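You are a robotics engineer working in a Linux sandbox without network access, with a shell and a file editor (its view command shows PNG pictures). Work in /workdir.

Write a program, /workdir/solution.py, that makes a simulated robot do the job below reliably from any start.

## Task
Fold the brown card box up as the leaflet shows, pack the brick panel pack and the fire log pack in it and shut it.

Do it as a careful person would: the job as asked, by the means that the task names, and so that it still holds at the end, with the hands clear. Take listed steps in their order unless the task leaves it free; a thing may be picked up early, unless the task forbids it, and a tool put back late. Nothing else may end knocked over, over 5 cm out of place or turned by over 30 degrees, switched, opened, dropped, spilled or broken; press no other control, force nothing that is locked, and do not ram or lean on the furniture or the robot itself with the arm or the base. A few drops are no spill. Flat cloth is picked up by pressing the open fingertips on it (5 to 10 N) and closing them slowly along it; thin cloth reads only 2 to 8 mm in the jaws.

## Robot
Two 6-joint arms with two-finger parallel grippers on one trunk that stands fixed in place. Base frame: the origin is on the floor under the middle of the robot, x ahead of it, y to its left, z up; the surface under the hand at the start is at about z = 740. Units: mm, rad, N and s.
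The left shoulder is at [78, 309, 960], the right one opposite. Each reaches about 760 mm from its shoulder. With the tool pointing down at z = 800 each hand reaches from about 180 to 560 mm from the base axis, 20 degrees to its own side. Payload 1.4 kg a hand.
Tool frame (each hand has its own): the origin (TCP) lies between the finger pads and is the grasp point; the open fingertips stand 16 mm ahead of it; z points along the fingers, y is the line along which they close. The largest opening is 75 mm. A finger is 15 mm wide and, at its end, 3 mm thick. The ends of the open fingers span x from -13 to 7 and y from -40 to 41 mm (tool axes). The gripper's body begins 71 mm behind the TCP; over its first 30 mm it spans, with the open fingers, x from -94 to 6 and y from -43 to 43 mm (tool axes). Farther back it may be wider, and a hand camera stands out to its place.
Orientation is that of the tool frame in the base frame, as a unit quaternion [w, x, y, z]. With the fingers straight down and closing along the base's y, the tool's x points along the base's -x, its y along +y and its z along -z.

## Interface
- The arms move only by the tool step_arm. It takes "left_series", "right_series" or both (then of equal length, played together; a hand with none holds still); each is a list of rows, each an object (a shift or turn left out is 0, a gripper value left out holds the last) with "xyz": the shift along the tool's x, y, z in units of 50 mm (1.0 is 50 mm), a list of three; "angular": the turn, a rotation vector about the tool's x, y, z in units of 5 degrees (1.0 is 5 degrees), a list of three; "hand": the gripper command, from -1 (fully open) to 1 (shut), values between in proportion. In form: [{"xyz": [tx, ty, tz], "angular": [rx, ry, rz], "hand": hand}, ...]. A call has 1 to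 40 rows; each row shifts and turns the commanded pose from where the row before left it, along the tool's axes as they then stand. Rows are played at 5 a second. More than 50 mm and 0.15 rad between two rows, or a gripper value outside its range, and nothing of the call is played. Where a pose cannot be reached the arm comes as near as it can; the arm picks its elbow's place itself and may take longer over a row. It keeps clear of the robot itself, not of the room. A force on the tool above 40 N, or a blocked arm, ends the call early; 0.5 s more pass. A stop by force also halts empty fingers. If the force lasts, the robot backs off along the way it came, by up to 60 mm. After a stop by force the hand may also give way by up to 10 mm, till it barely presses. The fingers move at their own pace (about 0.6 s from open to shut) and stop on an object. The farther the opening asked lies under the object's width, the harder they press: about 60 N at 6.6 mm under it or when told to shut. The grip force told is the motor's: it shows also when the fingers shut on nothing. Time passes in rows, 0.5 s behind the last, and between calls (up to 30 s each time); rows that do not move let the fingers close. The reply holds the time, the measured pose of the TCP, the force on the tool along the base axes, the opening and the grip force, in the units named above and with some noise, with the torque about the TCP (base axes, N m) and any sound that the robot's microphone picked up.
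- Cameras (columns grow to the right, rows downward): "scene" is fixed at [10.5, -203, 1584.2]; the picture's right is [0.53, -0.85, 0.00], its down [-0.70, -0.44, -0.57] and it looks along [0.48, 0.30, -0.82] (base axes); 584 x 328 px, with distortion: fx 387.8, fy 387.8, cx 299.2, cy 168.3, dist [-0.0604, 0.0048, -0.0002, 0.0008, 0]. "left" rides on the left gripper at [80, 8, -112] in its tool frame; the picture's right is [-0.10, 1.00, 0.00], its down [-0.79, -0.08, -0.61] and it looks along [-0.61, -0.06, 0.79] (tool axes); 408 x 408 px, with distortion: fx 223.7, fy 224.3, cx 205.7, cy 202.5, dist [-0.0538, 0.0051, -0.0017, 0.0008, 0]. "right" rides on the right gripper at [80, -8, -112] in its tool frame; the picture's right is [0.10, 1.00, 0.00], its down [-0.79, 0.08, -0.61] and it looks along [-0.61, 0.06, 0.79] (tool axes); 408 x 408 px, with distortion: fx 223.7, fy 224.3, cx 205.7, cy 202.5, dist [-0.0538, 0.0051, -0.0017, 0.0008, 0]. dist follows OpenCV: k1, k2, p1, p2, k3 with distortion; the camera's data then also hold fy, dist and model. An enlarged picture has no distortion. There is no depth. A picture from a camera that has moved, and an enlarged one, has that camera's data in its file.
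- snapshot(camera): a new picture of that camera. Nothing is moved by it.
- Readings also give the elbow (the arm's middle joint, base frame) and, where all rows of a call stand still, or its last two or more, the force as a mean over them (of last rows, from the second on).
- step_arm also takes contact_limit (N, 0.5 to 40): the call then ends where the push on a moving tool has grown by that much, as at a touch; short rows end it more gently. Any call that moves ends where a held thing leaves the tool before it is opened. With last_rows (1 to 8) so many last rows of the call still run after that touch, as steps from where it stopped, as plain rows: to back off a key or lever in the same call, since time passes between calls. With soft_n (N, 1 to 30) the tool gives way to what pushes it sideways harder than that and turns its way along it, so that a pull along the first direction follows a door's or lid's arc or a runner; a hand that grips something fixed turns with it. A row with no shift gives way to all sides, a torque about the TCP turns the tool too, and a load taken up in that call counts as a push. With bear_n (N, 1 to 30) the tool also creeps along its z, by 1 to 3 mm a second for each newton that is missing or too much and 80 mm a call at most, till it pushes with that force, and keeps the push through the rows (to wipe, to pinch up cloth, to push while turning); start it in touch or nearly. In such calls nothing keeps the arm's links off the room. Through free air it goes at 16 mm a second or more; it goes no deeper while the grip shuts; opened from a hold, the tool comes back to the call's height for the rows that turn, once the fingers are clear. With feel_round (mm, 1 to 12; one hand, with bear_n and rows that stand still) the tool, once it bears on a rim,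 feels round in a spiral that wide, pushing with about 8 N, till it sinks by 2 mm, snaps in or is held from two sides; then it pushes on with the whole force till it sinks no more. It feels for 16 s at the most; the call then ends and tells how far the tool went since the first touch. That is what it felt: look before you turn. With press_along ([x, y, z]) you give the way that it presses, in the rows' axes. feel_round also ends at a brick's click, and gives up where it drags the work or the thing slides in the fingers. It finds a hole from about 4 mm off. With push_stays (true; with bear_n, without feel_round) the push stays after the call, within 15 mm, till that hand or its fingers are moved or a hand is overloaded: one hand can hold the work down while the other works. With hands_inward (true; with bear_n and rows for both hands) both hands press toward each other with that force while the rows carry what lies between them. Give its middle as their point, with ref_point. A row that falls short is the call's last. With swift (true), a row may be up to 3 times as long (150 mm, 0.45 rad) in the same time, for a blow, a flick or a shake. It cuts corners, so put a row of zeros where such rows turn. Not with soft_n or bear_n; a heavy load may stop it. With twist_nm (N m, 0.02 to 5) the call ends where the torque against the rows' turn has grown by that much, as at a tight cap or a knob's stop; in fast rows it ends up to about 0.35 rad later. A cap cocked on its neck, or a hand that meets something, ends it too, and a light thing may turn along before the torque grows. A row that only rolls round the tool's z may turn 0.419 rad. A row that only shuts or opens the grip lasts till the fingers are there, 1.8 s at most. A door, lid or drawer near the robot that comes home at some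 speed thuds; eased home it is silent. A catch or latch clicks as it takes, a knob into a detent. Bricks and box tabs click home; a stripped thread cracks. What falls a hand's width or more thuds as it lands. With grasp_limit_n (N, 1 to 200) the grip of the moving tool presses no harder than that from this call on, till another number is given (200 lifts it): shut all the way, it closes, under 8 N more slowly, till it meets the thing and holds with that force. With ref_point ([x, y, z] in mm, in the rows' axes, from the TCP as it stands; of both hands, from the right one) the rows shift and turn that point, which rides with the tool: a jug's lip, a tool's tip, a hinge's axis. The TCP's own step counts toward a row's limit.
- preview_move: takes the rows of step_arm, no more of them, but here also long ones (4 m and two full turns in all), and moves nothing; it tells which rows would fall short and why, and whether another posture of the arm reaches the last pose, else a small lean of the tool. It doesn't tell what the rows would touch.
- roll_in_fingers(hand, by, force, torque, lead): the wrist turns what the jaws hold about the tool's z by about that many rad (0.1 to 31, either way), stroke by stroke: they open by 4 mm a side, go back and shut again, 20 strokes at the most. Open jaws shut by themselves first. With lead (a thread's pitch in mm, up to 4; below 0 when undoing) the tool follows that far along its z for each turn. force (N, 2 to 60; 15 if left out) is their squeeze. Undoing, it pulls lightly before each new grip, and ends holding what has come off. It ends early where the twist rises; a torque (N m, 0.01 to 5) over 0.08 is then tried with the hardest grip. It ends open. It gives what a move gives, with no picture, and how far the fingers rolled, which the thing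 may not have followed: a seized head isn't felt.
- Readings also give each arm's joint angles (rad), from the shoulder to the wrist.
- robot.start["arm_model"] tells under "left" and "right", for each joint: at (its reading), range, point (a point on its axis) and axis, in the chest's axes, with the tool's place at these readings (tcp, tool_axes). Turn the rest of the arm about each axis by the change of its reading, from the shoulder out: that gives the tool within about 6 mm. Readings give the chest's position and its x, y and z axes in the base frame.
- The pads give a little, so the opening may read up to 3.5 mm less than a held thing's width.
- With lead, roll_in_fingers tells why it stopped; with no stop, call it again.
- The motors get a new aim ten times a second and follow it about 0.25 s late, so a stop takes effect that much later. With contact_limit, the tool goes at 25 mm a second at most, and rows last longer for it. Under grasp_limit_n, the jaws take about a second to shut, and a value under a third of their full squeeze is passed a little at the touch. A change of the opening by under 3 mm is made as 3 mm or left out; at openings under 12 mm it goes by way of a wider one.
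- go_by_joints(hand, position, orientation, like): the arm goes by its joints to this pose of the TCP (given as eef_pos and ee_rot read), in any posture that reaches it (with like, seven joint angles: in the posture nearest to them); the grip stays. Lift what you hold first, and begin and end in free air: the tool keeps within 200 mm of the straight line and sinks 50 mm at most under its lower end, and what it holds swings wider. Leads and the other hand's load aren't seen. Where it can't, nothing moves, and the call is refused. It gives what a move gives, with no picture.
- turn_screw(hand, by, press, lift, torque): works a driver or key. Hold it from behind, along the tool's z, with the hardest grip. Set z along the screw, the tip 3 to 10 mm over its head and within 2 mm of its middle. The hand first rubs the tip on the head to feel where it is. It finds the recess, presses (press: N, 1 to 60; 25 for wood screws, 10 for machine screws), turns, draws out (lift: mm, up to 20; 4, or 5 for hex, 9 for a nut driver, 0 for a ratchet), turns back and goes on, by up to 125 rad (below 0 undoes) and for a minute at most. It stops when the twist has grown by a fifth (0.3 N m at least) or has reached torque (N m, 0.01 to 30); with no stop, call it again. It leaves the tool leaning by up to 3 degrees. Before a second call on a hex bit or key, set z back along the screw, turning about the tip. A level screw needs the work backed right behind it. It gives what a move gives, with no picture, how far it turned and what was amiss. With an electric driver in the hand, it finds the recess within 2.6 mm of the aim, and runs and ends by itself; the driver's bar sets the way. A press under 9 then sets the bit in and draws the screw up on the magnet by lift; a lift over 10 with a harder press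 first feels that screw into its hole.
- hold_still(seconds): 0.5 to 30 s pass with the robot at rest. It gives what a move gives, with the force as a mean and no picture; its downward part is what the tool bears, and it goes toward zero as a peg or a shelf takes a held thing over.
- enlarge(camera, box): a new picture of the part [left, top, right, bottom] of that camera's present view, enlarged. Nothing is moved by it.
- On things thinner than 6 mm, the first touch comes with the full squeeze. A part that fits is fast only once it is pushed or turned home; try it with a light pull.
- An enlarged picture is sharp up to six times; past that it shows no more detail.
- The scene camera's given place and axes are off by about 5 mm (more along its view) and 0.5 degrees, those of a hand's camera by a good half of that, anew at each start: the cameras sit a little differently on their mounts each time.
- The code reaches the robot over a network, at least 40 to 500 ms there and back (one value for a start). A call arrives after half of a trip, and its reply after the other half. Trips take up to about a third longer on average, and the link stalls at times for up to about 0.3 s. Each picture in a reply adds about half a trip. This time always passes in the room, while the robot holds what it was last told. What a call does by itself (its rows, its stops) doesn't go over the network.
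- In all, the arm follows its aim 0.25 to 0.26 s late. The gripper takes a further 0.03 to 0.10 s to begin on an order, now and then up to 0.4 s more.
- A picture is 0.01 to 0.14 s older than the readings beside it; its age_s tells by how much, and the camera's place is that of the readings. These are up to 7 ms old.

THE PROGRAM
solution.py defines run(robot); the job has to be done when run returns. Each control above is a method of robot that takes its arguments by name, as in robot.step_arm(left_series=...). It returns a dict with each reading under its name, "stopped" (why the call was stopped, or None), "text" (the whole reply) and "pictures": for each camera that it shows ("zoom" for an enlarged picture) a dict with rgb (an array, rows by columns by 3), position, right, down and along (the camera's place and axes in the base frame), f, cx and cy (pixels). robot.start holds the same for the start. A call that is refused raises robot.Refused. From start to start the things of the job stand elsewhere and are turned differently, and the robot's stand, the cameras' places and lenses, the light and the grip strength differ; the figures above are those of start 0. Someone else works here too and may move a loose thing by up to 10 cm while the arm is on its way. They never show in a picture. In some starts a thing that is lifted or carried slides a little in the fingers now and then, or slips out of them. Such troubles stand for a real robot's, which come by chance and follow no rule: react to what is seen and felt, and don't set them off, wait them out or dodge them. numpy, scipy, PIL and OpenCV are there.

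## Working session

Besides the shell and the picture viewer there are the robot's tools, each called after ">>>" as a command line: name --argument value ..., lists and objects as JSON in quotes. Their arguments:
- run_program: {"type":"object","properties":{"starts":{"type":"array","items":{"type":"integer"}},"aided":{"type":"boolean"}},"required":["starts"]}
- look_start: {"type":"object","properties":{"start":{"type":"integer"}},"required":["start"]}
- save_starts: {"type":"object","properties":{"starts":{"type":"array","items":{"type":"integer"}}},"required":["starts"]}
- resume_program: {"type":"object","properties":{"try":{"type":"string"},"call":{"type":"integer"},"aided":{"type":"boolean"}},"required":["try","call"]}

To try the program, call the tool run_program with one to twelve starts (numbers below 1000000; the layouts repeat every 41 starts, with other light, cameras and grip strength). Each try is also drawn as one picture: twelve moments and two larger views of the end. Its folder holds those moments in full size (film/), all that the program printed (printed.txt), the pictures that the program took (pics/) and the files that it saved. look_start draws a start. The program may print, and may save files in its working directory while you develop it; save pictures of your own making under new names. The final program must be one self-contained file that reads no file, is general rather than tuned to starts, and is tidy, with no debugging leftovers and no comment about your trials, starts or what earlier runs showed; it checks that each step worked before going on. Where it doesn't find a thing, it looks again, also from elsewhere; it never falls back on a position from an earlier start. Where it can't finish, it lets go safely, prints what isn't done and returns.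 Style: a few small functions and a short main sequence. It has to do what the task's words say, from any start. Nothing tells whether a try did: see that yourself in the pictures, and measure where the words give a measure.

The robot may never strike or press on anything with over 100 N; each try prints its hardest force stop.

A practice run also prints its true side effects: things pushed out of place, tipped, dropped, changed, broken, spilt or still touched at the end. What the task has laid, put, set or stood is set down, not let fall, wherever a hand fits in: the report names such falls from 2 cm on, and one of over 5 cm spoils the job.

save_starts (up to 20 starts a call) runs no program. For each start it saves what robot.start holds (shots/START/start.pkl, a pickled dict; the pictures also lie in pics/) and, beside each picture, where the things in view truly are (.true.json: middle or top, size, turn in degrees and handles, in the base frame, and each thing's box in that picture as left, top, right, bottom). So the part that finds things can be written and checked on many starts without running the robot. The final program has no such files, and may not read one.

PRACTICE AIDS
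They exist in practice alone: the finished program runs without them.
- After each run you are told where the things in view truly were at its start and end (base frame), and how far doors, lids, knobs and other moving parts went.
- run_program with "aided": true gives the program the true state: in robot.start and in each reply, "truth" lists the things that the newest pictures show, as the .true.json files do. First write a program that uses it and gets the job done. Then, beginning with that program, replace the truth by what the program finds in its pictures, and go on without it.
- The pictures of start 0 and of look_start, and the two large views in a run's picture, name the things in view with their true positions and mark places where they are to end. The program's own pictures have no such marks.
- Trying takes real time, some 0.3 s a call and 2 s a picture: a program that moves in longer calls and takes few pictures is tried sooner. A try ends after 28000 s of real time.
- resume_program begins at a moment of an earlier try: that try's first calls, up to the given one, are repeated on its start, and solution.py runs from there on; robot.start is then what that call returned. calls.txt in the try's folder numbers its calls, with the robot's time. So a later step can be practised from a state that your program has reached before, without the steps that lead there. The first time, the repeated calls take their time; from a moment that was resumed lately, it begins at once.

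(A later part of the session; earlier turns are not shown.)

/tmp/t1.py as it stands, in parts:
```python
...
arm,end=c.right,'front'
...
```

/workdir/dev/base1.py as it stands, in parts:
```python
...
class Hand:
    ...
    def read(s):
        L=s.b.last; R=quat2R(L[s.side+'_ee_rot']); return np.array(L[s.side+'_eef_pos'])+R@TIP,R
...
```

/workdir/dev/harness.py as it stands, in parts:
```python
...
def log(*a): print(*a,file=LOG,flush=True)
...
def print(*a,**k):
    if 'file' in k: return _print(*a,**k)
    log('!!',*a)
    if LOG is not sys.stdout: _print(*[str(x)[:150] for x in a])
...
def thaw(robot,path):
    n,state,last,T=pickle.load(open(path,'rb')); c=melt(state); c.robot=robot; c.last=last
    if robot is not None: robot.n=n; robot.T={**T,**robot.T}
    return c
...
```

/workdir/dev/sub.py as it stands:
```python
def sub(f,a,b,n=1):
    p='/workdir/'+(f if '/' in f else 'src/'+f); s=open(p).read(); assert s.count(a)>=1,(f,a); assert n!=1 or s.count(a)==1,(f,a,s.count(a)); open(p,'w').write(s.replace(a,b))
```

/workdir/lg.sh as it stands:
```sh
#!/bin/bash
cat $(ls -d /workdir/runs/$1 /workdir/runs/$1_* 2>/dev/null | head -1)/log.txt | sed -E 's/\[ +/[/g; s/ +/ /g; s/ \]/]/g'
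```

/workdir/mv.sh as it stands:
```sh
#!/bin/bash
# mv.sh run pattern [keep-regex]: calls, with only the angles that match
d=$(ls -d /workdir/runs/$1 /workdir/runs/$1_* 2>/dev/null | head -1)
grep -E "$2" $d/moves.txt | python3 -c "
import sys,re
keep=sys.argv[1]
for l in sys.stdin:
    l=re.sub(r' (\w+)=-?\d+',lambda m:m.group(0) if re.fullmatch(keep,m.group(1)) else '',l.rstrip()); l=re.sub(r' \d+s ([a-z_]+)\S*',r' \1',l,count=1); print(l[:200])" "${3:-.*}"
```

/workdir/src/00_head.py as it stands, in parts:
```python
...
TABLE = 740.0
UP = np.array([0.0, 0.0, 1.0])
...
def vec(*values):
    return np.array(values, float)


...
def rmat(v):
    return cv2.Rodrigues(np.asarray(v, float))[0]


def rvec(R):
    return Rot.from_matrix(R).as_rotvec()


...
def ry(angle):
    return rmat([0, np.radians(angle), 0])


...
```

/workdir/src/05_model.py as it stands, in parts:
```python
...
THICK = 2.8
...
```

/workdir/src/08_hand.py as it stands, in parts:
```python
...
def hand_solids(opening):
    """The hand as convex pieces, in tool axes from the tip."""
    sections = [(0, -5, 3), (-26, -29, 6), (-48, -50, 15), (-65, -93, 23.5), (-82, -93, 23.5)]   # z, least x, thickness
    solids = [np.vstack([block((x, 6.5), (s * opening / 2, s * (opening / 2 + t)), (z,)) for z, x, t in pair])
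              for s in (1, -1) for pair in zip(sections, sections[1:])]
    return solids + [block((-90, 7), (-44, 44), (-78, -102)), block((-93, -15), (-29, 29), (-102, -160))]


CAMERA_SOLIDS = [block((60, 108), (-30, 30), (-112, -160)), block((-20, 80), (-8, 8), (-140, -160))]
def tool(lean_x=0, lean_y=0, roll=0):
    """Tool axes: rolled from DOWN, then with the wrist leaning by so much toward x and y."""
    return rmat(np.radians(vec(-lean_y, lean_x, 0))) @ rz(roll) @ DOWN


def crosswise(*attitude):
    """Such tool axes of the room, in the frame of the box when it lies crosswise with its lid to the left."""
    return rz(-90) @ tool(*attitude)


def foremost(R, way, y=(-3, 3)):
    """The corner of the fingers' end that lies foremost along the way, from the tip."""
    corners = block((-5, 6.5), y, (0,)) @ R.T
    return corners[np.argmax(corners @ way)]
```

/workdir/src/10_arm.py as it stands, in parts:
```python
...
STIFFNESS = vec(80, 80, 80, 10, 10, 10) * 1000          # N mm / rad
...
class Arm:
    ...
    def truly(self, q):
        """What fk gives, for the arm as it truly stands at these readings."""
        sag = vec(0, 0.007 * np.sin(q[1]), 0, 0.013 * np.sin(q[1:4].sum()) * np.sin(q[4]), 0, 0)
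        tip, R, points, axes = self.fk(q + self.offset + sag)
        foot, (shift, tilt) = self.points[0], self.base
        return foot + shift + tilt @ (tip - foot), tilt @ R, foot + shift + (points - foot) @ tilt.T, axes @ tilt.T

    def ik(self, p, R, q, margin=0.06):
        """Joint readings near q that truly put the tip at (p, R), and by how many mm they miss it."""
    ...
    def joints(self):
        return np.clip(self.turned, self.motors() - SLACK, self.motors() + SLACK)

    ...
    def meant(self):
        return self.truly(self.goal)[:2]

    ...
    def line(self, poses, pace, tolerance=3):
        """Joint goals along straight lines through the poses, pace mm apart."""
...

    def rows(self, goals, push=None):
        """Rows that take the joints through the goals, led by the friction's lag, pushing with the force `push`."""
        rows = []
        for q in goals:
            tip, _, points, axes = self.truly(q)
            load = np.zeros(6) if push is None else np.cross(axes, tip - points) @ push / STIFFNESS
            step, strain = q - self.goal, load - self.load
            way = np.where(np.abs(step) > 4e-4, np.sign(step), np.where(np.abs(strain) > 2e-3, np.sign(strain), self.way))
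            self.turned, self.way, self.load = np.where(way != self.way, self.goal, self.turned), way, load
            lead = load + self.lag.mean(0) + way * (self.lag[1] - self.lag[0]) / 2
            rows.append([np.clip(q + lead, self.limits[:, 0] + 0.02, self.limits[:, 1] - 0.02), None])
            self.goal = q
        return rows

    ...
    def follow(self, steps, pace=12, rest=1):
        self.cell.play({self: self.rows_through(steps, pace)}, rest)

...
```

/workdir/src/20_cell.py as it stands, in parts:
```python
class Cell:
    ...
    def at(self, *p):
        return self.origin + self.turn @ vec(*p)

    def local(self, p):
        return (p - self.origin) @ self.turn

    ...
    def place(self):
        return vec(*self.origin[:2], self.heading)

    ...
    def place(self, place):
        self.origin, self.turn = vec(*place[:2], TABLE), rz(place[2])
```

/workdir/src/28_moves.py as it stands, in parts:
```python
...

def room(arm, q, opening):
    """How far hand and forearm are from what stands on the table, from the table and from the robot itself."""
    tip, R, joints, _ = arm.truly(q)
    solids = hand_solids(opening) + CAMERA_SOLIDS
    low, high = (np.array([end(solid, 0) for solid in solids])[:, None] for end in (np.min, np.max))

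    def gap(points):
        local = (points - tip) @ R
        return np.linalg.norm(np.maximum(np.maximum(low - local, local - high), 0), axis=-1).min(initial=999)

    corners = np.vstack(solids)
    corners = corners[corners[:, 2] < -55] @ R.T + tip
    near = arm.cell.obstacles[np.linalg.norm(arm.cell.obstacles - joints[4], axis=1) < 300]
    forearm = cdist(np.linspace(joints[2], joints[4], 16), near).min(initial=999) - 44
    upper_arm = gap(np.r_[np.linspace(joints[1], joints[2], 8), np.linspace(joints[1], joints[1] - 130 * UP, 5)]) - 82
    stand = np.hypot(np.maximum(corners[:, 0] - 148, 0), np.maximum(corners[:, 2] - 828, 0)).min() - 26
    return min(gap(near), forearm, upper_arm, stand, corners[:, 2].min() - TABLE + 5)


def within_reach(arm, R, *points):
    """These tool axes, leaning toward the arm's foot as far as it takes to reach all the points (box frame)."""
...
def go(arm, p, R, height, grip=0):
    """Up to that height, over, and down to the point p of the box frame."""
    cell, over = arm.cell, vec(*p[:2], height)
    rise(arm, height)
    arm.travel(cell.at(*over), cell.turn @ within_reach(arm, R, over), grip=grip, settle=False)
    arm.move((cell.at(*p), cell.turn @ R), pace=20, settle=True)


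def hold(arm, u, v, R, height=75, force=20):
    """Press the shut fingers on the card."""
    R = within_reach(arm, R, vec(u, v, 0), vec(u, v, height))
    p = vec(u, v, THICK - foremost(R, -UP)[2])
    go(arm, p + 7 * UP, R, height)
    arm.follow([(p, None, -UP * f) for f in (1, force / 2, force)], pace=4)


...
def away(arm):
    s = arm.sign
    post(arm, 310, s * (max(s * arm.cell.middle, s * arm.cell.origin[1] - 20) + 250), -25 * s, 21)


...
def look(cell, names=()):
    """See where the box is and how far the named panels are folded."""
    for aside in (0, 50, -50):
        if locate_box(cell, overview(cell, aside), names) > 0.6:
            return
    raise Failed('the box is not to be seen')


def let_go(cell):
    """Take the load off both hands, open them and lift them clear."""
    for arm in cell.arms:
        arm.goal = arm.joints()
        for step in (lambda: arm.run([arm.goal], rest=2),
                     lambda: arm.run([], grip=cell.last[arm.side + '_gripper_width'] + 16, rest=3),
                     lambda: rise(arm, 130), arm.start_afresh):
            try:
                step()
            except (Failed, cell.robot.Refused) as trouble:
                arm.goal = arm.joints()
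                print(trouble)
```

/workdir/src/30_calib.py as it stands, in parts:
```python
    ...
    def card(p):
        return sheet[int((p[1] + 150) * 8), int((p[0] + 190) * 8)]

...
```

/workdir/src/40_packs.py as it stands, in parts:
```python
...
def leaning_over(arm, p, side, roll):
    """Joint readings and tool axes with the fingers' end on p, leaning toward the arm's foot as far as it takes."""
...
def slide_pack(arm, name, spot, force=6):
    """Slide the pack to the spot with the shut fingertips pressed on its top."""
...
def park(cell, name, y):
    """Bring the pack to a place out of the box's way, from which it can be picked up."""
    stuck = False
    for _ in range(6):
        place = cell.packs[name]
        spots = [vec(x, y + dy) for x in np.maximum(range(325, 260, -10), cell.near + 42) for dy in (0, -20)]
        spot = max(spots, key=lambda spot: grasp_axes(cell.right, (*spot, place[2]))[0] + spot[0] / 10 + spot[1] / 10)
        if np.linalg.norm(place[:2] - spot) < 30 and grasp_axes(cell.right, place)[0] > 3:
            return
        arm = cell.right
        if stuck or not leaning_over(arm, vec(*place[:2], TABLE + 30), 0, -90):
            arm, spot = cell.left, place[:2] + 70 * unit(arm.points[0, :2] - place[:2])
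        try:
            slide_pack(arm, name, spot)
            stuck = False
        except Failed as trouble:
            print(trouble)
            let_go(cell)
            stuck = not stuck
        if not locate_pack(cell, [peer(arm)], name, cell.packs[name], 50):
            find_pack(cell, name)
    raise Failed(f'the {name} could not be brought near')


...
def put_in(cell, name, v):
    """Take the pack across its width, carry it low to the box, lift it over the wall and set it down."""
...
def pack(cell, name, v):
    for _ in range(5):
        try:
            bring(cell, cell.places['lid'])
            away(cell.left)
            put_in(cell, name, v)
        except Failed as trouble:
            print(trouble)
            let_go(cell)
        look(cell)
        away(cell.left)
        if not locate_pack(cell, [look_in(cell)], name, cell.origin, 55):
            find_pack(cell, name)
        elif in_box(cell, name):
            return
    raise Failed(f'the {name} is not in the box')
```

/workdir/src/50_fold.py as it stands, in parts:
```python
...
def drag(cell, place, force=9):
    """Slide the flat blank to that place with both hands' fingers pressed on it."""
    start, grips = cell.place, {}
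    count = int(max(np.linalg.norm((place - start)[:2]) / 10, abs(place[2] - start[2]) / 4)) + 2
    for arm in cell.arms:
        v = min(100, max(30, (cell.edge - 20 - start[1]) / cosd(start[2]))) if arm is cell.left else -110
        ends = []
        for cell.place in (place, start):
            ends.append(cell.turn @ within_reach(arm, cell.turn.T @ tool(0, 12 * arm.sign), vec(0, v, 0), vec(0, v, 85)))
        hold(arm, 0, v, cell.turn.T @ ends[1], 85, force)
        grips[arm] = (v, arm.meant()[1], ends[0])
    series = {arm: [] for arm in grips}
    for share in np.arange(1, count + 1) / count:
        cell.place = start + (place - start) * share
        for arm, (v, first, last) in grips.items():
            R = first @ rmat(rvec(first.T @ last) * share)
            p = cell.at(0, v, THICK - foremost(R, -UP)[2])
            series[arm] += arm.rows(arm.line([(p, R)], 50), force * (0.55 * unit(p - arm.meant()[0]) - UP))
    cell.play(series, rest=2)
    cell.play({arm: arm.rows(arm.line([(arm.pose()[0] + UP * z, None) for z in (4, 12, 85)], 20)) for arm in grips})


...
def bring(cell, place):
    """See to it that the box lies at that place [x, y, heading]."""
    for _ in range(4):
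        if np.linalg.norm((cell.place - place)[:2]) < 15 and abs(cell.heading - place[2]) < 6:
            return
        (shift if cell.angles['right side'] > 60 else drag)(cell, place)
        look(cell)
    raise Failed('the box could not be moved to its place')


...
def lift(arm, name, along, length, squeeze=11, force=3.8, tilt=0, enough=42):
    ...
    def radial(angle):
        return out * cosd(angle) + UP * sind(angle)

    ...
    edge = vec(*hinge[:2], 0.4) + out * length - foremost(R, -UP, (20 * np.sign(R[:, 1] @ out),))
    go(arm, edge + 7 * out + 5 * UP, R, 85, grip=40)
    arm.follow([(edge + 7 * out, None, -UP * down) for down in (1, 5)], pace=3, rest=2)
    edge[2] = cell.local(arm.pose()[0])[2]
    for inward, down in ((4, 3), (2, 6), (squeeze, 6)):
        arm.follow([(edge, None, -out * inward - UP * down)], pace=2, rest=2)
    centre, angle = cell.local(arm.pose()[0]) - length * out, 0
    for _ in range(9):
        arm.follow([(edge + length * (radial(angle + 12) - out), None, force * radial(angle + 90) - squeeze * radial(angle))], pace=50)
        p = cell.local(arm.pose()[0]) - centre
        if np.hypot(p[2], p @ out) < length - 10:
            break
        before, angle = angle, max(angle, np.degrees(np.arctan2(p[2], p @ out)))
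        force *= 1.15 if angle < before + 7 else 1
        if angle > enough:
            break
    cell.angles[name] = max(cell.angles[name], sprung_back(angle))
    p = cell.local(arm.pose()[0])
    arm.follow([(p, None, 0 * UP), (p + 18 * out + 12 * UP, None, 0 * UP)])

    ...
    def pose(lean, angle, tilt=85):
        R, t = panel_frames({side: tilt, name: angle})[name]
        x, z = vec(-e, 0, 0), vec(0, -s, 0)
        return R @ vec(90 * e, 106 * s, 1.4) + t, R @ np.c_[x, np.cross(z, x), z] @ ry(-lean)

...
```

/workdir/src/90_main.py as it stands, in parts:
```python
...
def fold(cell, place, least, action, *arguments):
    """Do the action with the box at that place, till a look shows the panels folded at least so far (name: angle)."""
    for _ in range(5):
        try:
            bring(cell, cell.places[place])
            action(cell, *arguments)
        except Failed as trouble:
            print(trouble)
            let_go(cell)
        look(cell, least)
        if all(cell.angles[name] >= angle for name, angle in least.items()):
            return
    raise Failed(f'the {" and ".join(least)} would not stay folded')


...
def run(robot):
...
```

```bash
cd /workdir; ./mv.sh 073_start4 '^#(9[0-9]|1[0-6][0-9]) ' 'none' | cut -c1-190; ls runs/073_start4 runs/073_start4/film
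```

```text
#90 slide_pack R[104.2 -444.7 108.5] e[1.9 -0.3 2.2] w0.0 box(333,20;-15)  b[323.0, -431.0, 748.0]-122/0 f[683.0, -135.0, 748.0]-118/0
#91 wait box(333,20;-15)  b[323.0, -431.0, 748.0]-122/0 f[683.0, -135.0, 748.0]-118/0
#93 rise R[101.6 -444.4 201.1] e[-0.7 -0.1 1.1] w0.0 box(333,20;-15)  b[323.0, -431.0, 748.0]-122/0 f[683.0, -135.0, 748.0]-118/0
#94 travel R[367.2 -75. 199.5] e[-3.2 -0.7 -0.5] w0.0 box(333,20;-15)  b[323.0, -431.0, 748.0]-122/0 f[683.0, -135.0, 748.0]-118/0
#95 come_down R[386.4 -64.9 43.3] e[-1.5 -0.3 1.] w0.0 box(333,20;-15)  b[323.0, -431.0, 748.0]-122/0 f[683.0, -135.0, 748.0]-118/0
#96 settle R[385.8 -65.6 37.2] e[-2.1 -1. -5.1] w0.0 box(333,20;-15)  b[323.0, -431.0, 748.0]-122/0 f[683.0, -135.0, 748.0]-118/0
#97 settle R[387.9 -64.2 41.5] e[0. 0.5 -0.9] w0.0 box(333,20;-15)  b[323.0, -431.0, 748.0]-122/0 f[683.0, -135.0, 748.0]-118/0
#98 wait box(333,20;-15)  b[323.0, -431.0, 748.0]-122/0 f[683.0, -135.0, 748.0]-118/0
#100 194s <lambda><let_go<park L[-93. 226.6 289.] e[-2.4 1. 1.9] w74.9 box(333,20;-15)  b[323.0, -431.0, 748.0]-122/0 f[683.0, -135.0, 748.0]-118/0
#101 196s <lambda><let_go<park L[-93. 226.6 289.] e[-2.4 1. 1.9] w74.9 box(333,20;-15)  b[323.0, -431.0, 748.0]-122/0 f[683.0, -135.0, 748.0]-118/0
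#102 start_afresh box(333,20;-15)  b[323.0, -431.0, 748.0]-122/0 f[683.0, -135.0, 748.0]-118/0
#103 198s <lambda><let_go<park R[388.2 -64.3 41.4] e[0. 0. 0.] w0.0 box(333,20;-15)  b[323.0, -431.0, 748.0]-122/0 f[683.0, -135.0, 748.0]-118/0
#104 200s <lambda><let_go<park R[388.1 -64.4 40.9] e[-0.1 -0.1 -0.5] w16.1 box(333,20;-15)  b[323.0, -431.0, 748.0]-122/0 f[683.0, -135.0, 748.0]-118/0
#105 rise R[389.2 -62.8 129.4] e[1. 1.5 -0.6] w16.1 box(333,20;-15)  b[323.0, -431.0, 748.0]-122/0 f[683.0, -135.0, 748.0]-118/0
#106 start_afresh box(333,20;-15)  b[323.0, -431.0, 748.0]-122/0 f[683.0, -135.0, 748.0]-118/0
#107 wait box(333,20;-15)  b[323.0, -431.0, 748.0]-122/0 f[683.0, -135.0, 748.0]-118/0
#109 209s <lambda><let_go<park L[-94.1 226.9 292.2] e[-1.6 1. 2.6] w74.9 box(333,20;-15)  b[323.0, -431.0, 748.0]-122/0 f[683.0, -135.0, 748.0]-118/0
#110 211s <lambda><let_go<park L[-94.1 226.9 292.2] e[-1.6 1. 2.6] w74.9 box(333,20;-15)  b[323.0, -431.0, 748.0]-122/0 f[683.0, -135.0, 748.0]-118/0
#111 start_afresh box(333,20;-15)  b[323.0, -431.0, 748.0]-122/0 f[683.0, -135.0, 748.0]-118/0
#112 213s <lambda><let_go<park R[388. -63.7 129.] e[-0. 0. 1.4] w16.1 box(333,20;-15)  b[323.0, -431.0, 748.0]-122/0 f[683.0, -135.0, 748.0]-118/0
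#113 215s <lambda><let_go<park R[388.1 -63. 129.2] e[0. 0.7 1.6] w31.8 box(333,20;-15)  b[323.0, -431.0, 748.0]-122/0 f[683.0, -135.0, 748.0]-118/0
#114 rise R[387.8 -63.3 129.] e[-0.2 0.5 -1.] w31.8 box(333,20;-15)  b[323.0, -431.0, 748.0]-122/0 f[683.0, -135.0, 748.0]-118/0
#115 start_afresh box(333,20;-15)  b[323.0, -431.0, 748.0]-122/0 f[683.0, -135.0, 748.0]-118/0
#116 wait box(333,20;-15)  b[323.0, -431.0, 748.0]-122/0 f[683.0, -135.0, 748.0]-118/0
#118 rise R[388.6 -62.8 146.4] e[1.3 -0.3 -3.6] w31.8 box(333,20;-15)  b[323.0, -431.0, 748.0]-122/0 f[683.0, -135.0, 748.0]-118/0
#119 travel R[17.1 -85. 291.2] e[1. 1. 6.3] w74.9 box(333,20;-15)  b[323.0, -431.0, 748.0]-122/0 f[683.0, -135.0, 748.0]-118/0
#120 wait box(333,20;-15)  b[323.0, -431.0, 748.0]-122/0 f[683.0, -135.0, 748.0]-118/0
#122 travel R[72.1 -288. 291.3] e[0.9 0.7 6.3] w74.9 box(333,20;-15)  b[323.0, -431.0, 748.0]-122/0 f[683.0, -135.0, 748.0]-118/0
#123 wait box(333,20;-15)  b[323.0, -431.0, 748.0]-122/0 f[683.0, -135.0, 748.0]-118/0
#125 travel R[96.1 -459.5 280.6] e[-0.2 -1.5 -4.4] w74.9 box(333,20;-15)  b[323.0, -431.0, 748.0]-122/0 f[683.0, -135.0, 748.0]-118/0
#126 wait box(333,20;-15)  b[323.0, -431.0, 748.0]-122/0 f[683.0, -135.0, 748.0]-118/0
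#128 travel R[69.5 -393.7 217.9] e[1.1 -0.7 -2.1] w74.9 box(333,20;-15)  b[323.0, -431.0, 748.0]-122/0 f[683.0, -135.0, 748.0]-118/0
#129 wait box(333,20;-15)  b[323.0, -431.0, 748.0]-122/0 f[683.0, -135.0, 748.0]-118/0
#131 travel L[-88.2 224.6 282.1] e[0.4 1.2 -2.9] w74.9 box(333,20;-15)  b[323.0, -431.0, 748.0]-122/0 f[683.0, -135.0, 748.0]-118/0
#132 travel R[371.6 -75.6 200.2] e[-0.3 -1.5 0.2] w0.0 box(333,20;-15)  b[323.0, -431.0, 748.0]-122/0 f[683.0, -135.0, 748.0]-118/0
#133 come_down R[389.4 -64. 39.6] e[0. 0.5 -2.8] w0.0 box(333,20;-15)  b[323.0, -431.0, 748.0]-122/0 f[683.0, -135.0, 748.0]-118/0
#134 settle R[389.5 -64.3 39.7] e[0.1 0.2 -2.7] w0.0 box(333,20;-15)  b[323.0, -431.0, 748.0]-122/0 f[683.0, -135.0, 748.0]-118/0
#135 settle R[389.8 -65.1 40.1] e[0.4 -0.6 -2.2] w0.0 box(333,20;-15)  b[323.0, -431.0, 748.0]-122/0 f[683.0, -135.0, 748.0]-118/0
#136 settle R[389. -65.7 39.3] e[-0.4 -1.2 -3.] w0.0 box(333,20;-15)  b[323.0, -431.0, 748.0]-122/0 f[683.0, -135.0, 748.0]-118/0
#137 settle R[391.3 -63.7 48.5] e[1.9 0.8 6.1] w0.0 box(333,20;-15)  b[323.0, -431.0, 748.0]-122/0 f[683.0, -135.0, 748.0]-118/0
#138 wait box(333,20;-15)  b[323.0, -431.0, 748.0]-122/0 f[683.0, -135.0, 748.0]-118/0
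#140 slide_pack R[380.5 -65.1 24.] e[-1.5 -3.2 -3.4] w0.0 box(333,20;-15)  b[323.0, -431.0, 748.0]-122/0 f[683.0, -135.0, 748.0]-118/0
#141 settle R[384. -62.1 31.2] e[2. -0.2 3.8] w0.0 box(333,20;-15)  b[323.0, -431.0, 748.0]-122/0 f[683.0, -135.0, 748.0]-118/0
#142 settle R[380.6 -62.8 23.5] e[-1.4 -0.9 -3.9] w0.0 box(333,20;-15)  b[323.0, -431.0, 748.0]-122/0 f[683.0, -135.0, 748.0]-118/0
#143 settle R[383.1 -60.6 30.5] e[1.1 1.2 3.1] w0.0 box(333,20;-15)  b[323.0, -431.0, 748.0]-122/0 f[683.0, -135.0, 748.0]-118/0
#144 settle R[382.8 -60.9 29.2] e[0.8 0.9 1.8] w0.0 box(333,20;-15)  b[323.0, -431.0, 748.0]-122/0 f[683.0, -135.0, 748.0]-118/0
#145 slide_pack R[132.6 -208.4 18.2] e[53.9 140.7 -0.5] w0.0 box(295,48;-25)  b[323.0, -431.0, 748.0]-122/0 f[404.0, -212.0, 748.0]-141/0
#146 slide_pack R[82.9 -341.3 18.8] e[4.2 7.8 0.1] w0.0 box(295,48;-25)  b[323.0, -431.0, 748.0]-122/0 f[323.0, -326.0, 748.0]-161/0
#147 slide_pack R[85.2 -338. 111.5] e[2.3 3.3 2.7] w0.0 box(295,48;-25)  b[323.0, -431.0, 748.0]-122/0 f[323.0, -326.0, 748.0]-161/0
#148 wait box(295,48;-25)  b[323.0, -431.0, 748.0]-122/0 f[323.0, -326.0, 748.0]-161/0
#150 travel L[-68.5 146.1 281.2] e[-0.9 -0. -3.8] w74.9 box(295,48;-25)
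#151 travel R[20.3 -185. 288.9] e[-1.2 -3. 3.9] w74.9 box(295,48;-25)
#152 wait box(295,48;-25)
#155 travel L[-2.2 100.3 83.3] e[-2.2 0.3 -1.7] w0.0 box(295,48;-25)
#156 go L[-4.8 99.5 6.8] e[-4.8 -0.5 -3.6] w0.0 box(295,48;-25)
#157 settle L[1.9 99.4 9.3] e[1.9 -0.6 -1.1] w0.0 box(295,48;-25)
#158 settle L[1.2 99.1 11.4] e[1.2 -0.9 1.] w0.0 box(295,48;-25)
#159 settle L[-1.7 100.8 10.4] e[-1.7 0.8 -0.1] w0.0 box(295,48;-25)
#160 settle L[-1.4 101.1 10.1] e[-1.4 1.1 -0.3] w0.0 box(295,48;-25)
#161 hold L[-3.7 102.3 3.2] e[-3.6 2.3 -0.2] w0.0 box(295,48;-25)
#162 travel R[-0.3 -110.9 83.1] e[-0.3 -0.9 -1.9] w0.0 box(295,48;-25)
#163 go R[-2. -113.8 7.1] e[-2. -3.8 -3.3] w0.0 box(295,48;-25)
#164 settle R[2.6 -103.2 18.6] e[2.6 6.8 8.1] w0.0 box(295,48;-25)
#165 settle R[0.7 -108.9 10.3] e[0.7 1.1 -0.1] w0.0 box(295,48;-25)
#166 settle R[0.4 -111.1 9.8] e[0.4 -1.1 -0.6] w0.0 box(295,48;-25)
#167 settle R[0.8 -109. 11.6] e[0.8 1.1 1.2] w0.0 box(295,48;-25)
#168 hold R[0.4 -112. 5.6] e[0.4 -2. 2.2] w0.0 box(295,48;-25)  right hand out of reach, approached as far as the arm can: row 2 (row 2: the arm would meet the robot's body; short by 3.0 mm 
#169 318s <lambda><let_go L[-1.1 102. 6.1] e[2.6 -0.3 2.9] w0.0 box(295,48;-25)
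runs/073_start4:
calls.txt
film
film.png
log.txt
moves.txt
pics
printed.txt
solution.py
v001_box.pkl
v002_calib.pkl
v003_edge.pkl
v004_edge.pkl
v005_pack.pkl
v006_pack.pkl
v007_map.pkl
v008_pack.pkl
v009_pack.pkl
v010_pack.pkl
v011_pack.pkl
v012_pack.pkl
v013_pack.pkl
v014_pack.pkl
v015_pack.pkl
v016_box.pkl

runs/073_start4/film:
00_0s.png
01_16s.png
02_42s.png
03_66s.png
04_85s.png
05_108s.png
06_136s.png
07_165s.png
08_194s.png
09_238s.png
10_297s.png
11_330s.png
```

```bash
cd /workdir; for s in 9 10; do grep -n -B3 -A6 "cannot reach\|body" runs/073_start$s/log.txt | sed -E 's/ (LFE|RFE|LS|RS|LBE|RBE|front|inner|top)=[0-9-]+//g' | cut -c1-200; echo; done
```

```text
48- > lift_front  #471 box(320,28;90)
49-   box v24 0.89 d[ 2.5 -9.   0. ]/24
50-== checkpoint 8 call 477 909s
51:  #482 919s hold<hold_floor<roll_front L[12.6 33.4 2.] e[6.6 1.3 -2.] w0.0 left hand out of reach, approached as far as the arm can: row 4 (row 4: the arm would meet the robot's body; short by 6.0 
52- > roll_front  #482 box(320,29;90)
53-!! a move was stopped: out of reach
54-   box v25 0.89 d[ 2.5 -9.5  0. ]/24/3/0
55- > roll_front  #515 box(320,30;90)
56-  #528 1001s lock_front<fold_front R[-56.4 12.1 12.9] e[9.6 0.1 -6.] w17.3 heard: click, click
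57- > lock_front  #531 box(321,39;90)
--
70-== checkpoint 12 call 612 1165s
71- > lift right wing #630 box(299,80;0) RW=130
72- > fold_wing right #630 box(299,80;0) RW=130
73:!! the right arm cannot reach [492.  61. 783.]
74-   box v31 0.89 d[8. 3. 0.] RW=69/63
75- > fold_wing right #656 box(300,81;0) RW=90
76-   box v32 0.89 d[7.5 3.4 0.5] RW=92/90
77-== checkpoint 13 call 663 1263s
78- > lift left wing #681 box(301,82;-1) LW=29 RW=90
79- > fold_wing left #690 box(301,82;-1) LW=91 RW=90

64-== checkpoint 12 call 591 1111s
65- > lift right wing #605 box(302,76;2) RW=119
66- > fold_wing right #605 box(302,76;2) RW=119
67:!! the right arm cannot reach [502.  39. 777.]
68-   box v29 0.89 d[ 8.3 -4.  -2. ] RW=60/61
69- > shift  #633 box(300,78;1) RW=61
70-   box v30 0.89 d[ 8.  -1.5 -1. ] 
71- > fold_wing right #656 box(300,78;1) RW=92
72-   box v31 0.89 d[ 8.5 -2.5 -1. ] RW=91/92
73-== checkpoint 13 call 663 1244s
```

```bash
cd /workdir; ./mv.sh 073_start9 '^#(61[89]|62[0-9]|63[0-2]) ' 'RW' | cut -c1-190;  ./mv.sh 073_start10 '^#(59[7-9]|60[0-7]) ' 'RW' | cut -c1-190; ./mv.sh 073_start5 'fold_wing' 'RW' | head -30| cut -c1-190
```

```text
#618 travel R[192.2 -104.8 84.] e[1.2 -2.2 -0.9] w40.0 box(299,80;0) RW=1
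#619 go R[189.6 -102.5 8.4] e[-1.4 0.1 -0.5] w40.0 box(299,80;0) RW=1
#620 settle R[191.9 -102.2 9.3] e[0.9 0.4 0.3] w40.0 box(299,80;0) RW=1
#621 lift R[190.1 -105. 3.] e[-0.9 -2.4 -1.] w39.7 box(299,80;0) RW=1
#622 lift R[189.8 -94.6 4.6] e[-1.2 1.1 1.7] w40.3 box(299,80;0) RW=1
#623 lift R[189.7 -96.4 3.] e[-1.3 -0.8 0.1] w40.0 box(299,80;0) RW=1
#624 lift R[188.9 -90.8 4.8] e[-2.1 4.8 1.8] w41.0 box(299,80;0) RW=1
#625 lift R[190.5 -88.8 13.9] e[-0.5 5.8 2.1] w41.0 box(299,80;0) RW=11
#626 lift R[190.3 -88.1 18.4] e[-0.6 3.7 -2.2] w41.0 box(299,80;0) RW=18
#627 lift R[190. -88.2 18.4] e[-0.9 1.3 -6.4] w41.0 box(299,80;0) RW=18
#628 lift R[189.2 -87.1 21.3] e[-1.8 2.5 -3.5] w41.3 box(299,80;0) RW=22
#629 lift R[189.1 -82.4 30.6] e[-1.9 5.5 3.2] w41.0 box(299,80;0) RW=38
#630 lift R[183.8 -23.4 43.4] e[-7.2 57.5 8.3] w40.0 box(299,80;0) RW=130
#631 1196s <lambda><let_go L[180.9 42.2 5.] e[2.6 -2.4 4.2] w0.0 box(300,80;0) RW=63
#632 1198s <lambda><let_go L[182.5 35.7 8.9] e[4.1 -8.8 8.] w16.0 box(300,81;0) RW=63
#597 travel R[189.3 -102.6 85.2] e[-1.2 -0.2 0.2] w39.9 box(302,77;2) RW=1
#598 go R[191.6 -102.4 8.6] e[1.1 -0.1 0.] w39.9 box(302,77;2) RW=1
#599 lift R[189.9 -102.9 0.8] e[-0.7 -0.5 -2.7] w39.9 box(302,77;2) RW=1
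#600 lift R[189.1 -95.5 2.1] e[-1.4 -0.1 1.3] w40.2 box(302,77;2) RW=1
#601 lift R[189.3 -96.7 0.5] e[-1.2 -1.4 -0.3] w39.9 box(302,77;2) RW=1
#602 lift R[189.7 -92.3 3.1] e[-0.9 3. 2.2] w40.8 box(302,77;2) RW=1
#603 lift R[191.9 -89.4 17.6] e[1.4 5. 8.] w40.8 box(302,76;2) RW=18
#604 lift R[190.7 -81.3 30.5] e[0.1 7.5 7.1] w40.8 box(302,76;2) RW=42
#605 lift R[192.4 -36.7 37.2] e[1.9 41.6 2.5] w40.2 box(302,76;2) RW=119
#606 1137s <lambda><let_go L[182. 41. 3.7] e[4.4 -4.4 3.4] w0.3 box(287,93;14) RW=66
#607 1139s <lambda><let_go L[183.6 38.4 6.7] e[5.9 -7.1 6.5] w16.2 box(287,94;15) RW=62
#559 go L[183.8 41. 12.2] e[-1.2 1. 0.2] w0.0 box(310,-2;0)
#564 hold L[180. 43.8 -1.7] e[-5. 3.8 -6.7] w0.0 box(310,-2;0)
#567 lift R[177.8 -102.5 2.8] e[0.6 -1.1 -0.] w39.7 box(310,-2;0)
#568 lift R[177.5 -93.3 3.] e[0.3 1.1 0.2] w40.3 box(310,-2;0)
#569 lift R[177.2 -94. 2.5] e[0.1 0.4 -0.3] w39.7 box(310,-2;0)
#570 lift R[177.6 -89.9 4.7] e[0.4 4.5 1.8] w40.6 box(310,-2;0)
#571 lift R[178.2 -87.5 20.1] e[1. 6. 8.5] w40.6 box(310,-2;0) RW=20
#572 lift R[177.7 -54. 49.2] e[0.5 33.5 23.2] w40.0 box(310,-2;0) RW=86
#573 lift R[184.2 -71.3 63.3] e[6.5 0.6 2.1] w39.7 box(310,-2;0) RW=45
#576 go R[182.3 -125.3 11.1] e[0.3 0. 1.7] w0.0 box(310,-2;0) RW=45
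#578 swing R[182. -54.5 15.8] e[0. -12. -2.5] w0.0 box(310,-2;0) RW=146
#579 insist R[181. -52.5 11.7] e[-1. -10.1 -6.6] w0.0 box(310,-2;0) RW=157
#580 wait box(310,-2;0) RW=161
#581 swing R[183.2 -81.7 26.7] e[1.3 0.5 1.] w0.0 box(310,-2;0) RW=96
#582 rise R[183.7 -81.4 86.7] e[1.7 0.7 1.7] w0.0 box(310,-2;0) RW=96
#591 go R[180.2 -36.9 9.7] e[-4.8 3.1 -2.3] w0.0 box(309,-2;0) RW=96
#596 hold R[182.3 -43.5 0.1] e[-2.6 -3.5 -4.9] w0.0 box(309,-2;0) RW=90
#599 lift L[188.8 102.1 1.4] e[0.4 0.6 -1.4] w39.4 box(309,-2;0) RW=90
#600 lift L[189.7 93.1 2.1] e[1.3 -1.3 0.7] w40.0 box(309,-2;0) RW=90
#601 lift L[189.3 94. 0.9] e[0.9 -0.5 -0.4] w39.4 box(309,-2;0) RW=90
#602 lift L[189.1 90. 3.1] e[0.7 -4.5 1.7] w40.6 box(309,-2;0) RW=90
#603 lift L[190.1 88.6 14.8] e[1.7 -4.9 4.6] w40.6 box(309,-2;0) RW=90
#604 lift L[190.6 83.2 26.3] e[2.2 -6.4 5.1] w40.6 box(310,-2;0) RW=90
#605 lift L[190.2 74.6 36.2] e[1.8 -7.4 4.8] w40.3 box(310,-2;0) RW=90
#606 lift L[196.1 90.2 47.1] e[5.9 -2.3 -1.1] w39.7 box(310,-2;0) RW=90
#609 go L[182.6 127.4 8.5] e[0.6 2.1 -0.9] w0.0 box(310,-2;0) RW=90
#611 swing L[183.7 49.3 17.1] e[1.8 6.8 -1.2] w0.0 box(310,-2;0) RW=90
#612 insist L[183.8 48.1 17.6] e[1.8 5.6 -0.7] w0.0 box(310,-2;0) RW=90
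#613 insist L[183.6 47.3 15.6] e[1.7 4.9 -2.7] w0.0 box(310,-2;0) RW=90
#614 wait box(310,-2;0) RW=90
```

```bash
cd /workdir; cat > /tmp/e1.py <<'EOF'
exec(open('dev/sub.py').read())
sub('src/10_arm.py','''            tip, _, points, axes = self.truly(q)
            load = np.zeros(6) if push is None else np.cross(axes, tip - points) @ push / STIFFNESS
''','''            load = np.zeros(6) if push is None else self.give(q, push)
''')
sub('src/10_arm.py','''    def rows(self, goals, push=None):''','''    def give(self, q, push):
        """How far the joints' aim has to lie beyond q for the tip to push with that force."""
        tip, _, points, axes = self.truly(q)
        return np.cross(axes, tip - points) @ push / STIFFNESS

    def rows(self, goals, push=None):''')
sub('src/28_moves.py','''def room(arm, q, opening):
    """How far hand and forearm are from what stands on the table, from the table and from the robot itself."""
''','''def off_stand(arm, q, opening=0):
    """How far the hand is from the robot's stand."""
    tip, R = arm.truly(q)[:2]
    corners = np.vstack(hand_solids(opening) + CAMERA_SOLIDS) @ R.T + tip
    return np.hypot(np.maximum(corners[:, 0] - 148, 0), np.maximum(corners[:, 2] - 828, 0)).min() - 26


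def room(arm, q, opening):
    """How far hand and forearm are from what stands on the table, from the table and from the robot itself."""
''')
sub('src/28_moves.py','''    stand = np.hypot(np.maximum(corners[:, 0] - 148, 0), np.maximum(corners[:, 2] - 828, 0)).min() - 26
    return min(gap(near), forearm, upper_arm, stand, corners[:, 2].min() - TABLE + 5)''','''    return min(gap(near), forearm, upper_arm, off_stand(arm, q, opening), corners[:, 2].min() - TABLE + 5)''')
EOF
python3 /tmp/e1.py
cat > dev/h1.py <<'EOF'
import glob
for d in sorted(glob.glob('/workdir/runs/073_start*')+glob.glob('/workdir/runs/069_start*')):
    out=[]
    for ck,f in ((8,'floor'),(3,'ear')):
        try: c=thaw(None,d+f'/ck_{ck}.pkl')
        except Exception as e: continue
        cases=[(c.left,6,32,crosswise(0,24),20)] if f=='floor' else [(a,max(-103,c.near+18-c.origin[0]),-45*-a.sign,tool(-17,-25*-a.sign,90*-a.sign),12) for a in c.arms]
        for arm,u,v,R,F in cases:
            q=arm.ik(c.at(u,v,3),c.turn@R,arm.rest)[0]
            out.append(f"{f} {c.place} {off_stand(arm,q):.0f}/{off_stand(arm,q+arm.give(q,-UP*F)):.0f}")
    print(d[14:],*out)
c=load('/workdir/runs/073_start4/v016_box.pkl')[0]; c.place=vec(300,46,-25.7); arm=c.right
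for lean in (0,4,8,12):
    q=arm.ik(c.at(0,-110,3),ry(lean)@tool(0,-12),arm.rest)[0]; print(lean,off_stand(arm,q),off_stand(arm,q+arm.give(q,-UP*9)))
EOF
cat off.sh; ./off.sh dev/h1.py
```

```text
#!/bin/bash
# run a script offline with the library
cd /workdir; export OMP_NUM_THREADS=1 OPENBLAS_NUM_THREADS=1; { cat src/*.py; echo; echo "CK=None; AID=str(); STOP=99; RETRY=9"; cat dev/harness.py dev/plot.py; cat "$@"; } > /tmp/off_$$.py; python3 /tmp/off_$$.py; rm /tmp/off_$$.py
!! 069_start17 floor [ 376.  -122.5   89.8] 62/36 ear [387.9  -0.4  -0.7] 41/13 ear [387.9  -0.4  -0.7] 39/13
!! 069_start3 floor [348. -69.  90.] 34/10 ear [396.7  -9.1   3.5] 40/16 ear [396.7  -9.1   3.5] 49/21
!! 069_start4
!! 069_start5
!! 069_start6 floor [364.5 -70.   90.5] 50/25 ear [386.2  -3.6   1.2] 37/11 ear [386.2  -3.6   1.2] 39/11
!! 073_start10 floor [369.5  22.   90.5] 55/32 ear [391.9  65.7   0. ] 44/14 ear [391.9  65.7   0. ] 44/19
!! 073_start17 floor [ 373.  -120.5   90.2] 59/32 ear [388.9   1.8  -1.6] 51/23 ear [388.9   1.8  -1.6] 49/22
!! 073_start4
!! 073_start5 floor [371.  -73.   90.5] 56/31 ear [390.1   1.7   0.1] 42/15 ear [390.1   1.7   0.1] 42/15
!! 073_start7 floor [346. -26.  90.] 32/9 ear [385.8   4.9  -0.7] 39/11 ear [385.8   4.9  -0.7] 37/11
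!! 073_start9 floor [329.   31.5  90. ] 15/-5 ear [392.6  61.7   0.1] 45/15 ear [392.6  61.7   0.1] 45/19
!! 0 -7.664708313711003 -18.271971848604153
!! 4 -0.12081036276768486 -13.309644341089644
!! 8 8.402544903582694 -6.296888392455973
!! 12 17.458817426250604 2.5303970097502955
```

```bash
cd /workdir; python3 - <<'EOF'
import json,glob
for s in range(41):
    T={t['name']:t for f in glob.glob(f'shots/{s}/pics/*.true.json') for t in json.load(open(f))['things']}
    if T: print(s,*[f"{n[:5]} {T[n]['centre'][:2]} {T[n]['yaw']:.0f}" for n in ('brown card box','brick panel pack','fire log pack') if n in T])
EOF
```

```text
0 brown [400.0, 26.0] -66 brick [437.0, -188.0] -82 fire  [567.0, -209.0] -74
1 brown [319.0, 97.0] -76 brick [478.0, -90.0] 90 fire  [566.0, -95.0] 38
2 brown [410.0, 29.0] -57 brick [583.0, -103.0] -12 fire  [537.0, -213.0] -56
3 brown [403.0, 33.0] -55 brick [519.0, -160.0] -110 fire  [631.0, -52.0] 162
4 brown [333.0, 20.0] -105 brick [416.0, -205.0] -81 fire  [683.0, -135.0] -118
5 brown [456.0, 98.0] -100 brick [545.0, -227.0] -37 fire  [644.0, -159.0] 82
6 brown [344.0, -49.0] -55 brick [658.0, -84.0] 74 fire  [428.0, -237.0] 141
7 brown [485.0, 147.0] -74 brick [544.0, -110.0] 139 fire  [366.0, -96.0] 127
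8 brown [393.0, 23.0] -66 brick [552.0, -165.0] 154 fire  [591.0, -49.0] 102
9 brown [381.0, 49.0] -50 brick [590.0, -63.0] 35 fire  [463.0, -139.0] 76
10 brown [478.0, 138.0] -99 brick [414.0, -50.0] 78 fire  [710.0, -89.0] -140
11 brown [421.0, 23.0] -110 brick [457.0, -202.0] 163 fire  [694.0, -187.0] 62
12 brown [431.0, 138.0] -92 brick [534.0, -63.0] -72 fire  [677.0, -37.0] 92
13 brown [416.0, 214.0] -112 brick [484.0, -58.0] 139 fire  [728.0, 72.0] 9
14 brown [404.0, 96.0] -101 brick [444.0, -140.0] 90 fire  [669.0, -101.0] -167
15 brown [445.0, 90.0] -96 brick [510.0, -155.0] 36 fire  [645.0, -121.0] -85
16 brown [451.0, 217.0] -86 brick [535.0, -29.0] 166 fire  [683.0, 38.0] 38
17 brown [424.0, -33.0] -100 brick [516.0, -281.0] -49 fire  [617.0, -241.0] 31
18 brown [427.0, 148.0] -57 brick [635.0, -135.0] 180 fire  [495.0, -157.0] 87
19 brown [335.0, 110.0] -80 brick [530.0, -39.0] -95 fire  [410.0, -112.0] 57
```

```bash
cd /workdir; cat > /tmp/e1.py <<'EOF'
exec(open('dev/sub.py').read())
sub('src/28_moves.py','''    """Press the shut fingers on the card."""
    R = within_reach(arm, R, vec(u, v, 0), vec(u, v, height))
''','''    """Press the shut fingers on the card, leaning as it takes to reach it and to keep off the robot's stand."""
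    cell = arm.cell
    R = cell.turn @ within_reach(arm, R, vec(u, v, 0), vec(u, v, height))
    for lean in range(0, 24, 3):
        q = arm.ik(cell.at(u, v, THICK), ry(lean) @ R, arm.rest)[0]
        if off_stand(arm, q + arm.give(q, -UP * force)) > 9:
            break
    R = cell.turn.T @ ry(lean) @ R
''')
sub('src/28_moves.py','''                arm.goal = arm.joints()
                print(trouble)
''','''                arm.goal = arm.joints()
                print(trouble)


def attempt(cell, action, *arguments):
    """Do the action; if it fails, let go. Tells whether it ran to its end."""
    try:
        action(*arguments)
        return True
    except Failed as trouble:
        print(trouble)
        let_go(cell)
        return False
''')
sub('src/50_fold.py','''        ends = []
        for cell.place in (place, start):
            ends.append(cell.turn @ within_reach(arm, cell.turn.T @ tool(0, 12 * arm.sign), vec(0, v, 0), vec(0, v, 85)))
        hold(arm, 0, v, cell.turn.T @ ends[1], 85, force)
        grips[arm] = (v, arm.meant()[1], ends[0])
''','''        u, ends = np.clip(290 - cell.at(0, v, 0)[0], 0, 50), []
        for cell.place in (place, start):
            ends.append(cell.turn @ within_reach(arm, cell.turn.T @ tool(0, 12 * arm.sign), vec(u, v, 0), vec(u, v, 85)))
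        hold(arm, u, v, cell.turn.T @ ends[1], 85, force)
        grips[arm] = (u, v, arm.meant()[1], ends[0])
''')
sub('src/50_fold.py','''        for arm, (v, first, last) in grips.items():
            R = first @ rmat(rvec(first.T @ last) * share)
            p = cell.at(0, v, THICK - foremost(R, -UP)[2])''','''        for arm, (u, v, first, last) in grips.items():
            R = first @ rmat(rvec(first.T @ last) * share)
            p = cell.at(u, v, THICK - foremost(R, -UP)[2])''')
sub('src/50_fold.py','''    for _ in range(4):
        if np.linalg.norm((cell.place - place)[:2]) < 15 and abs(cell.heading - place[2]) < 6:
            return
        (shift if cell.angles['right side'] > 60 else drag)(cell, place)
        look(cell)''','''    for _ in range(5):
        if np.linalg.norm((cell.place - place)[:2]) < 15 and abs(cell.heading - place[2]) < 6:
            return
        attempt(cell, shift if cell.angles['right side'] > 60 else drag, cell, place)
        look(cell)''')
sub('src/50_fold.py','''        arm.follow([(edge + length * (radial(angle + 12) - out), None, force * radial(angle + 90) - squeeze * radial(angle))], pace=50)
''','''        push = force * radial(angle + 90) - (squeeze if angle < 30 else min(squeeze, 8)) * radial(angle)
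        arm.follow([(edge + length * (radial(angle + 12) - out), None, push)], pace=50)
''')
sub('src/50_fold.py','''    p = cell.local(arm.pose()[0])
    arm.follow([(p, None, 0 * UP), (p + 18 * out + 12 * UP, None, 0 * UP)])
''','''    p = arm.pose()[0]
    arm.run(arm.line([(p, None), (p + cell.turn @ (18 * out + 12 * UP), None)], 12, tolerance=np.inf))
''')
sub('src/40_packs.py','''        try:
            slide_pack(arm, name, spot)
            stuck = False
        except Failed as trouble:
            print(trouble)
            let_go(cell)
            stuck = not stuck
''','''        stuck = not attempt(cell, slide_pack, arm, name, spot) and not stuck
''')
sub('src/40_packs.py','''        try:
            bring(cell, cell.places['lid'])
            away(cell.left)
            put_in(cell, name, v)
        except Failed as trouble:
            print(trouble)
            let_go(cell)
''','''        bring(cell, cell.places['lid'])
        away(cell.left)
        attempt(cell, put_in, cell, name, v)
''')
sub('src/90_main.py','''        try:
            bring(cell, cell.places[place])
            action(cell, *arguments)
        except Failed as trouble:
            print(trouble)
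            let_go(cell)
''','''        bring(cell, cell.places[place])
        attempt(cell, action, cell, *arguments)
''')
EOF
python3 /tmp/e1.py; grep -n "def slide_pack" -A20 src/40_packs.py | head -30; cat dev/plot.py | head -30
```

```text
85:def slide_pack(arm, name, spot, force=6):
86-    """Slide the pack to the spot with the shut fingertips pressed on its top."""
87-    cell, route = arm.cell, drag_route(arm, name, spot)
88-    away(arm.other)
89-    come_down(arm, route[0][0] + 22 * UP, route[0][1], 0)
90-    if not still_there(arm, name):
91-        return
92-    route = drag_route(arm, name, spot)
93-    p, R = route[0]
94-    arm.move((p + 7 * UP, R), settle=True)
95-    rows = [row for f in (1, force / 2, force, force) for row in arm.rows(arm.line([(p, R)], 4), -UP * f)]
96-    for p, R in route[1:]:
97-        rows += arm.rows(arm.line([(p, R)], 14), force * (0.2 * unit((p - arm.meant()[0]) * [1, 1, 0]) - UP))
98-    cell.play({arm: rows}, rest=2)
99-    arm.move(*[(arm.pose()[0] + UP * z, None) for z in (4, 12, 90)], pace=20)
100-    cell.packs[name] = np.r_[spot, cell.packs[name][2]]
101-
102-
103-def grasp_axes(arm, place):
104-    """The room for the open hand, and its axes, that suit best to take a pack at that place across its width."""
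105-    p, options = vec(*place[:2], TABLE + 3.5), []
def scatter(sets,cols=6,w=280,h=200):
    ims=[]
    for name,x,y in sets:
        im=np.full((h,w,3),255,np.uint8); x=np.array(x);y=np.array(y)
        x0,x1,y0,y1=x.min(),x.max()+1e-9,y.min(),y.max()+1e-9
        X=lambda v:int(8+(v-x0)/(x1-x0)*(w-16)); Y=lambda v:int(h-8-(v-y0)/(y1-y0)*(h-40))
        cv2.line(im,(0,Y(0)),(w,Y(0)),(200,200,200)); cv2.line(im,(X(0),0),(X(0),h),(200,200,200))
        for a,c in zip(x,y): cv2.circle(im,(X(a),Y(c)),1,(200,0,0),-1)
        cv2.putText(im,f'{name} x[{x0:.2g},{x1:.2g}] y[{y0:.2g},{y1:.2g}]',(2,14),0,0.4,(0,0,0)); cv2.rectangle(im,(0,0),(w,h),(0,0,0)); ims.append(im)
    while len(ims)%cols: ims.append(ims[0]*0)
    cv2.imwrite('/workdir/pics/a.png',np.vstack([np.hstack(ims[i:i+cols]) for i in range(0,len(ims),cols)]))
```

```bash
cd /workdir; cat dev/v5.py | head -30; cat > dev/h2.py <<'EOF'
c=load('/workdir/runs/073_start4/v011_pack.pkl')[0]; arm=c.right
O=c.obstacles
for z in (50,100,150,200): 
    o=O[np.abs(O[:,2]-TABLE-z-5)<1]
    from scipy.cluster.hierarchy import fclusterdata
    if len(o)>1:
        k=fclusterdata(o[:,:2],12,'distance')
        log(z,*[f'{o[k==i,:2].min(0)}..{o[k==i,:2].max(0)}' for i in set(k)])
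for xy in ((683,-135),(687,-140.5),(691.5,-143),(660,-120)):
    log(xy)
    for side in (-20,0,20,35):
        out=[]
        for roll in (-90,-45,0,45,90):
            f=leaning_over(arm,vec(*xy,TABLE+17),side,roll)
            out.append(f and (round(room(arm,f[0],0)),round(np.degrees(np.arccos(-f[1][2,2])))))
        log('  ',side,*out)
EOF
./off.sh dev/h2.py
```

```text
def parts(arm,q,opening=0):
    tip, R, joints, _ = arm.truly(q)
    solids = hand_solids(opening) + CAMERA_SOLIDS
    low, high = (np.array([end(solid, 0) for solid in solids])[:, None] for end in (np.min, np.max))
    O=arm.cell.obstacles; local=(O-tip)@R; D=np.linalg.norm(np.maximum(np.maximum(low - local, local - high), 0), axis=-1); i,j=np.unravel_index(D.argmin(),D.shape)
    F=cdist(np.linspace(joints[2], joints[4], 16), O); k=np.unravel_index(F.argmin(),F.shape)[1]
    return f'hand{i} {D.min():.0f}@{O[j]} fore {F.min()-44:.0f}@{O[k]} room {room(arm,q,0):.0f}'
for r in os.environ['R'].split():
    c,views,(name,centre,reach),T=load(f'/workdir/runs/{r}_pack.pkl'); p=c.packs[name]; log(r,name,p)
    for side, roll in ((0, 0), (0, -45), (0, 45), (0, -90), (0, 90), (20, 0), (20, -45), (20, -90), (20, 90)):
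        f=leaning_over(c.right,vec(*p[:2],TABLE+17),side,roll); log(side,roll,f and f'{np.degrees(np.arccos(-f[1][2,2])):.0f} '+parts(c.right,f[0]))
50 [ 760. -155.]..[820. -60.] [ 525. -410.]..[ 565. -340.] [ 590. -415.]..[ 630. -340.] [ 650. -415.]..[ 695. -340.] [ 480. -590.]..[ 745. -440.] [ 465. -415.]..[ 500. -345.] [ 575. -300.]..[ 625. -230.] [ 475. -295.]..[ 550. -235.] [ 785. -570.]..[ 820. -515.] [ 765. -470.]..[ 820. -335.]
100 [ 760. -115.]..[765. -90.] [780. -75.]..[780. -75.] [ 500. -270.]..[ 525. -260.] [ 800. -535.]..[ 810. -515.] [ 675. -395.]..[ 695. -370.] [ 680. -530.]..[ 715. -510.] [ 480. -590.]..[ 695. -440.] [ 485. -585.]..[ 485. -585.]
150 [ 500. -265.]..[ 520. -260.] [ 800. -535.]..[ 810. -515.] [ 480. -560.]..[ 530. -460.] [ 605. -475.]..[ 695. -440.] [ 690. -520.]..[ 700. -515.] [ 715. -525.]..[ 715. -525.] [780. -75.]..[780. -75.]
200 [ 480. -485.]..[ 485. -465.] [ 515. -480.]..[ 515. -475.] [ 500. -485.]..[ 500. -465.] [ 800. -535.]..[ 810. -515.] [ 605. -475.]..[ 695. -440.] [ 690. -520.]..[ 700. -515.] [ 715. -525.]..[ 715. -525.]
(683, -135)
   -20 (-19, 40) (-7, 46) (0, 46) (0, 43) (13, 35)
   0 (0, 32) (34, 38) (23, 41) (0, 38) (31, 32)
   20 (28, 35) (28, 43) (22, 46) (23, 46) (28, 40)
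   35 (24, 47) (6, 52) (-2, 56) (28, 56) (-3, 52)
(687, -140.5)
   -20 (-19, 41) (-8, 47) (0, 47) (0, 44) (14, 36)
   0 (0, 33) (30, 39) (19, 42) (0, 39) (30, 33)
   20 (24, 36) (25, 44) (19, 47) (18, 47) (27, 41)
   35 (23, 48) (4, 52) (-4, 57) (27, 57) (-4, 52)
(691.5, -143)
   -20 (-20, 42) (-9, 47) (0, 47) (0, 45) (15, 37)
   0 (1, 34) (28, 40) (18, 43) (0, 40) (28, 34)
   20 (22, 37) (23, 45) (16, 47) (13, 47) (25, 42)
   35 (22, 49) (1, 53) (-6, 58) (26, 58) (-5, 53)
(660, -120)
   -20 (-14, 35) (0, 40) (1, 43) (0, 38) (6, 33)
   0 (4, 26) (46, 32) (38, 35) (13, 32) (40, 26)
   20 (32, 33) (42, 38) (29, 43) (40, 40) (33, 35)
   35 (31, 44) (13, 49) (6, 54) (32, 54) (1, 49)
```

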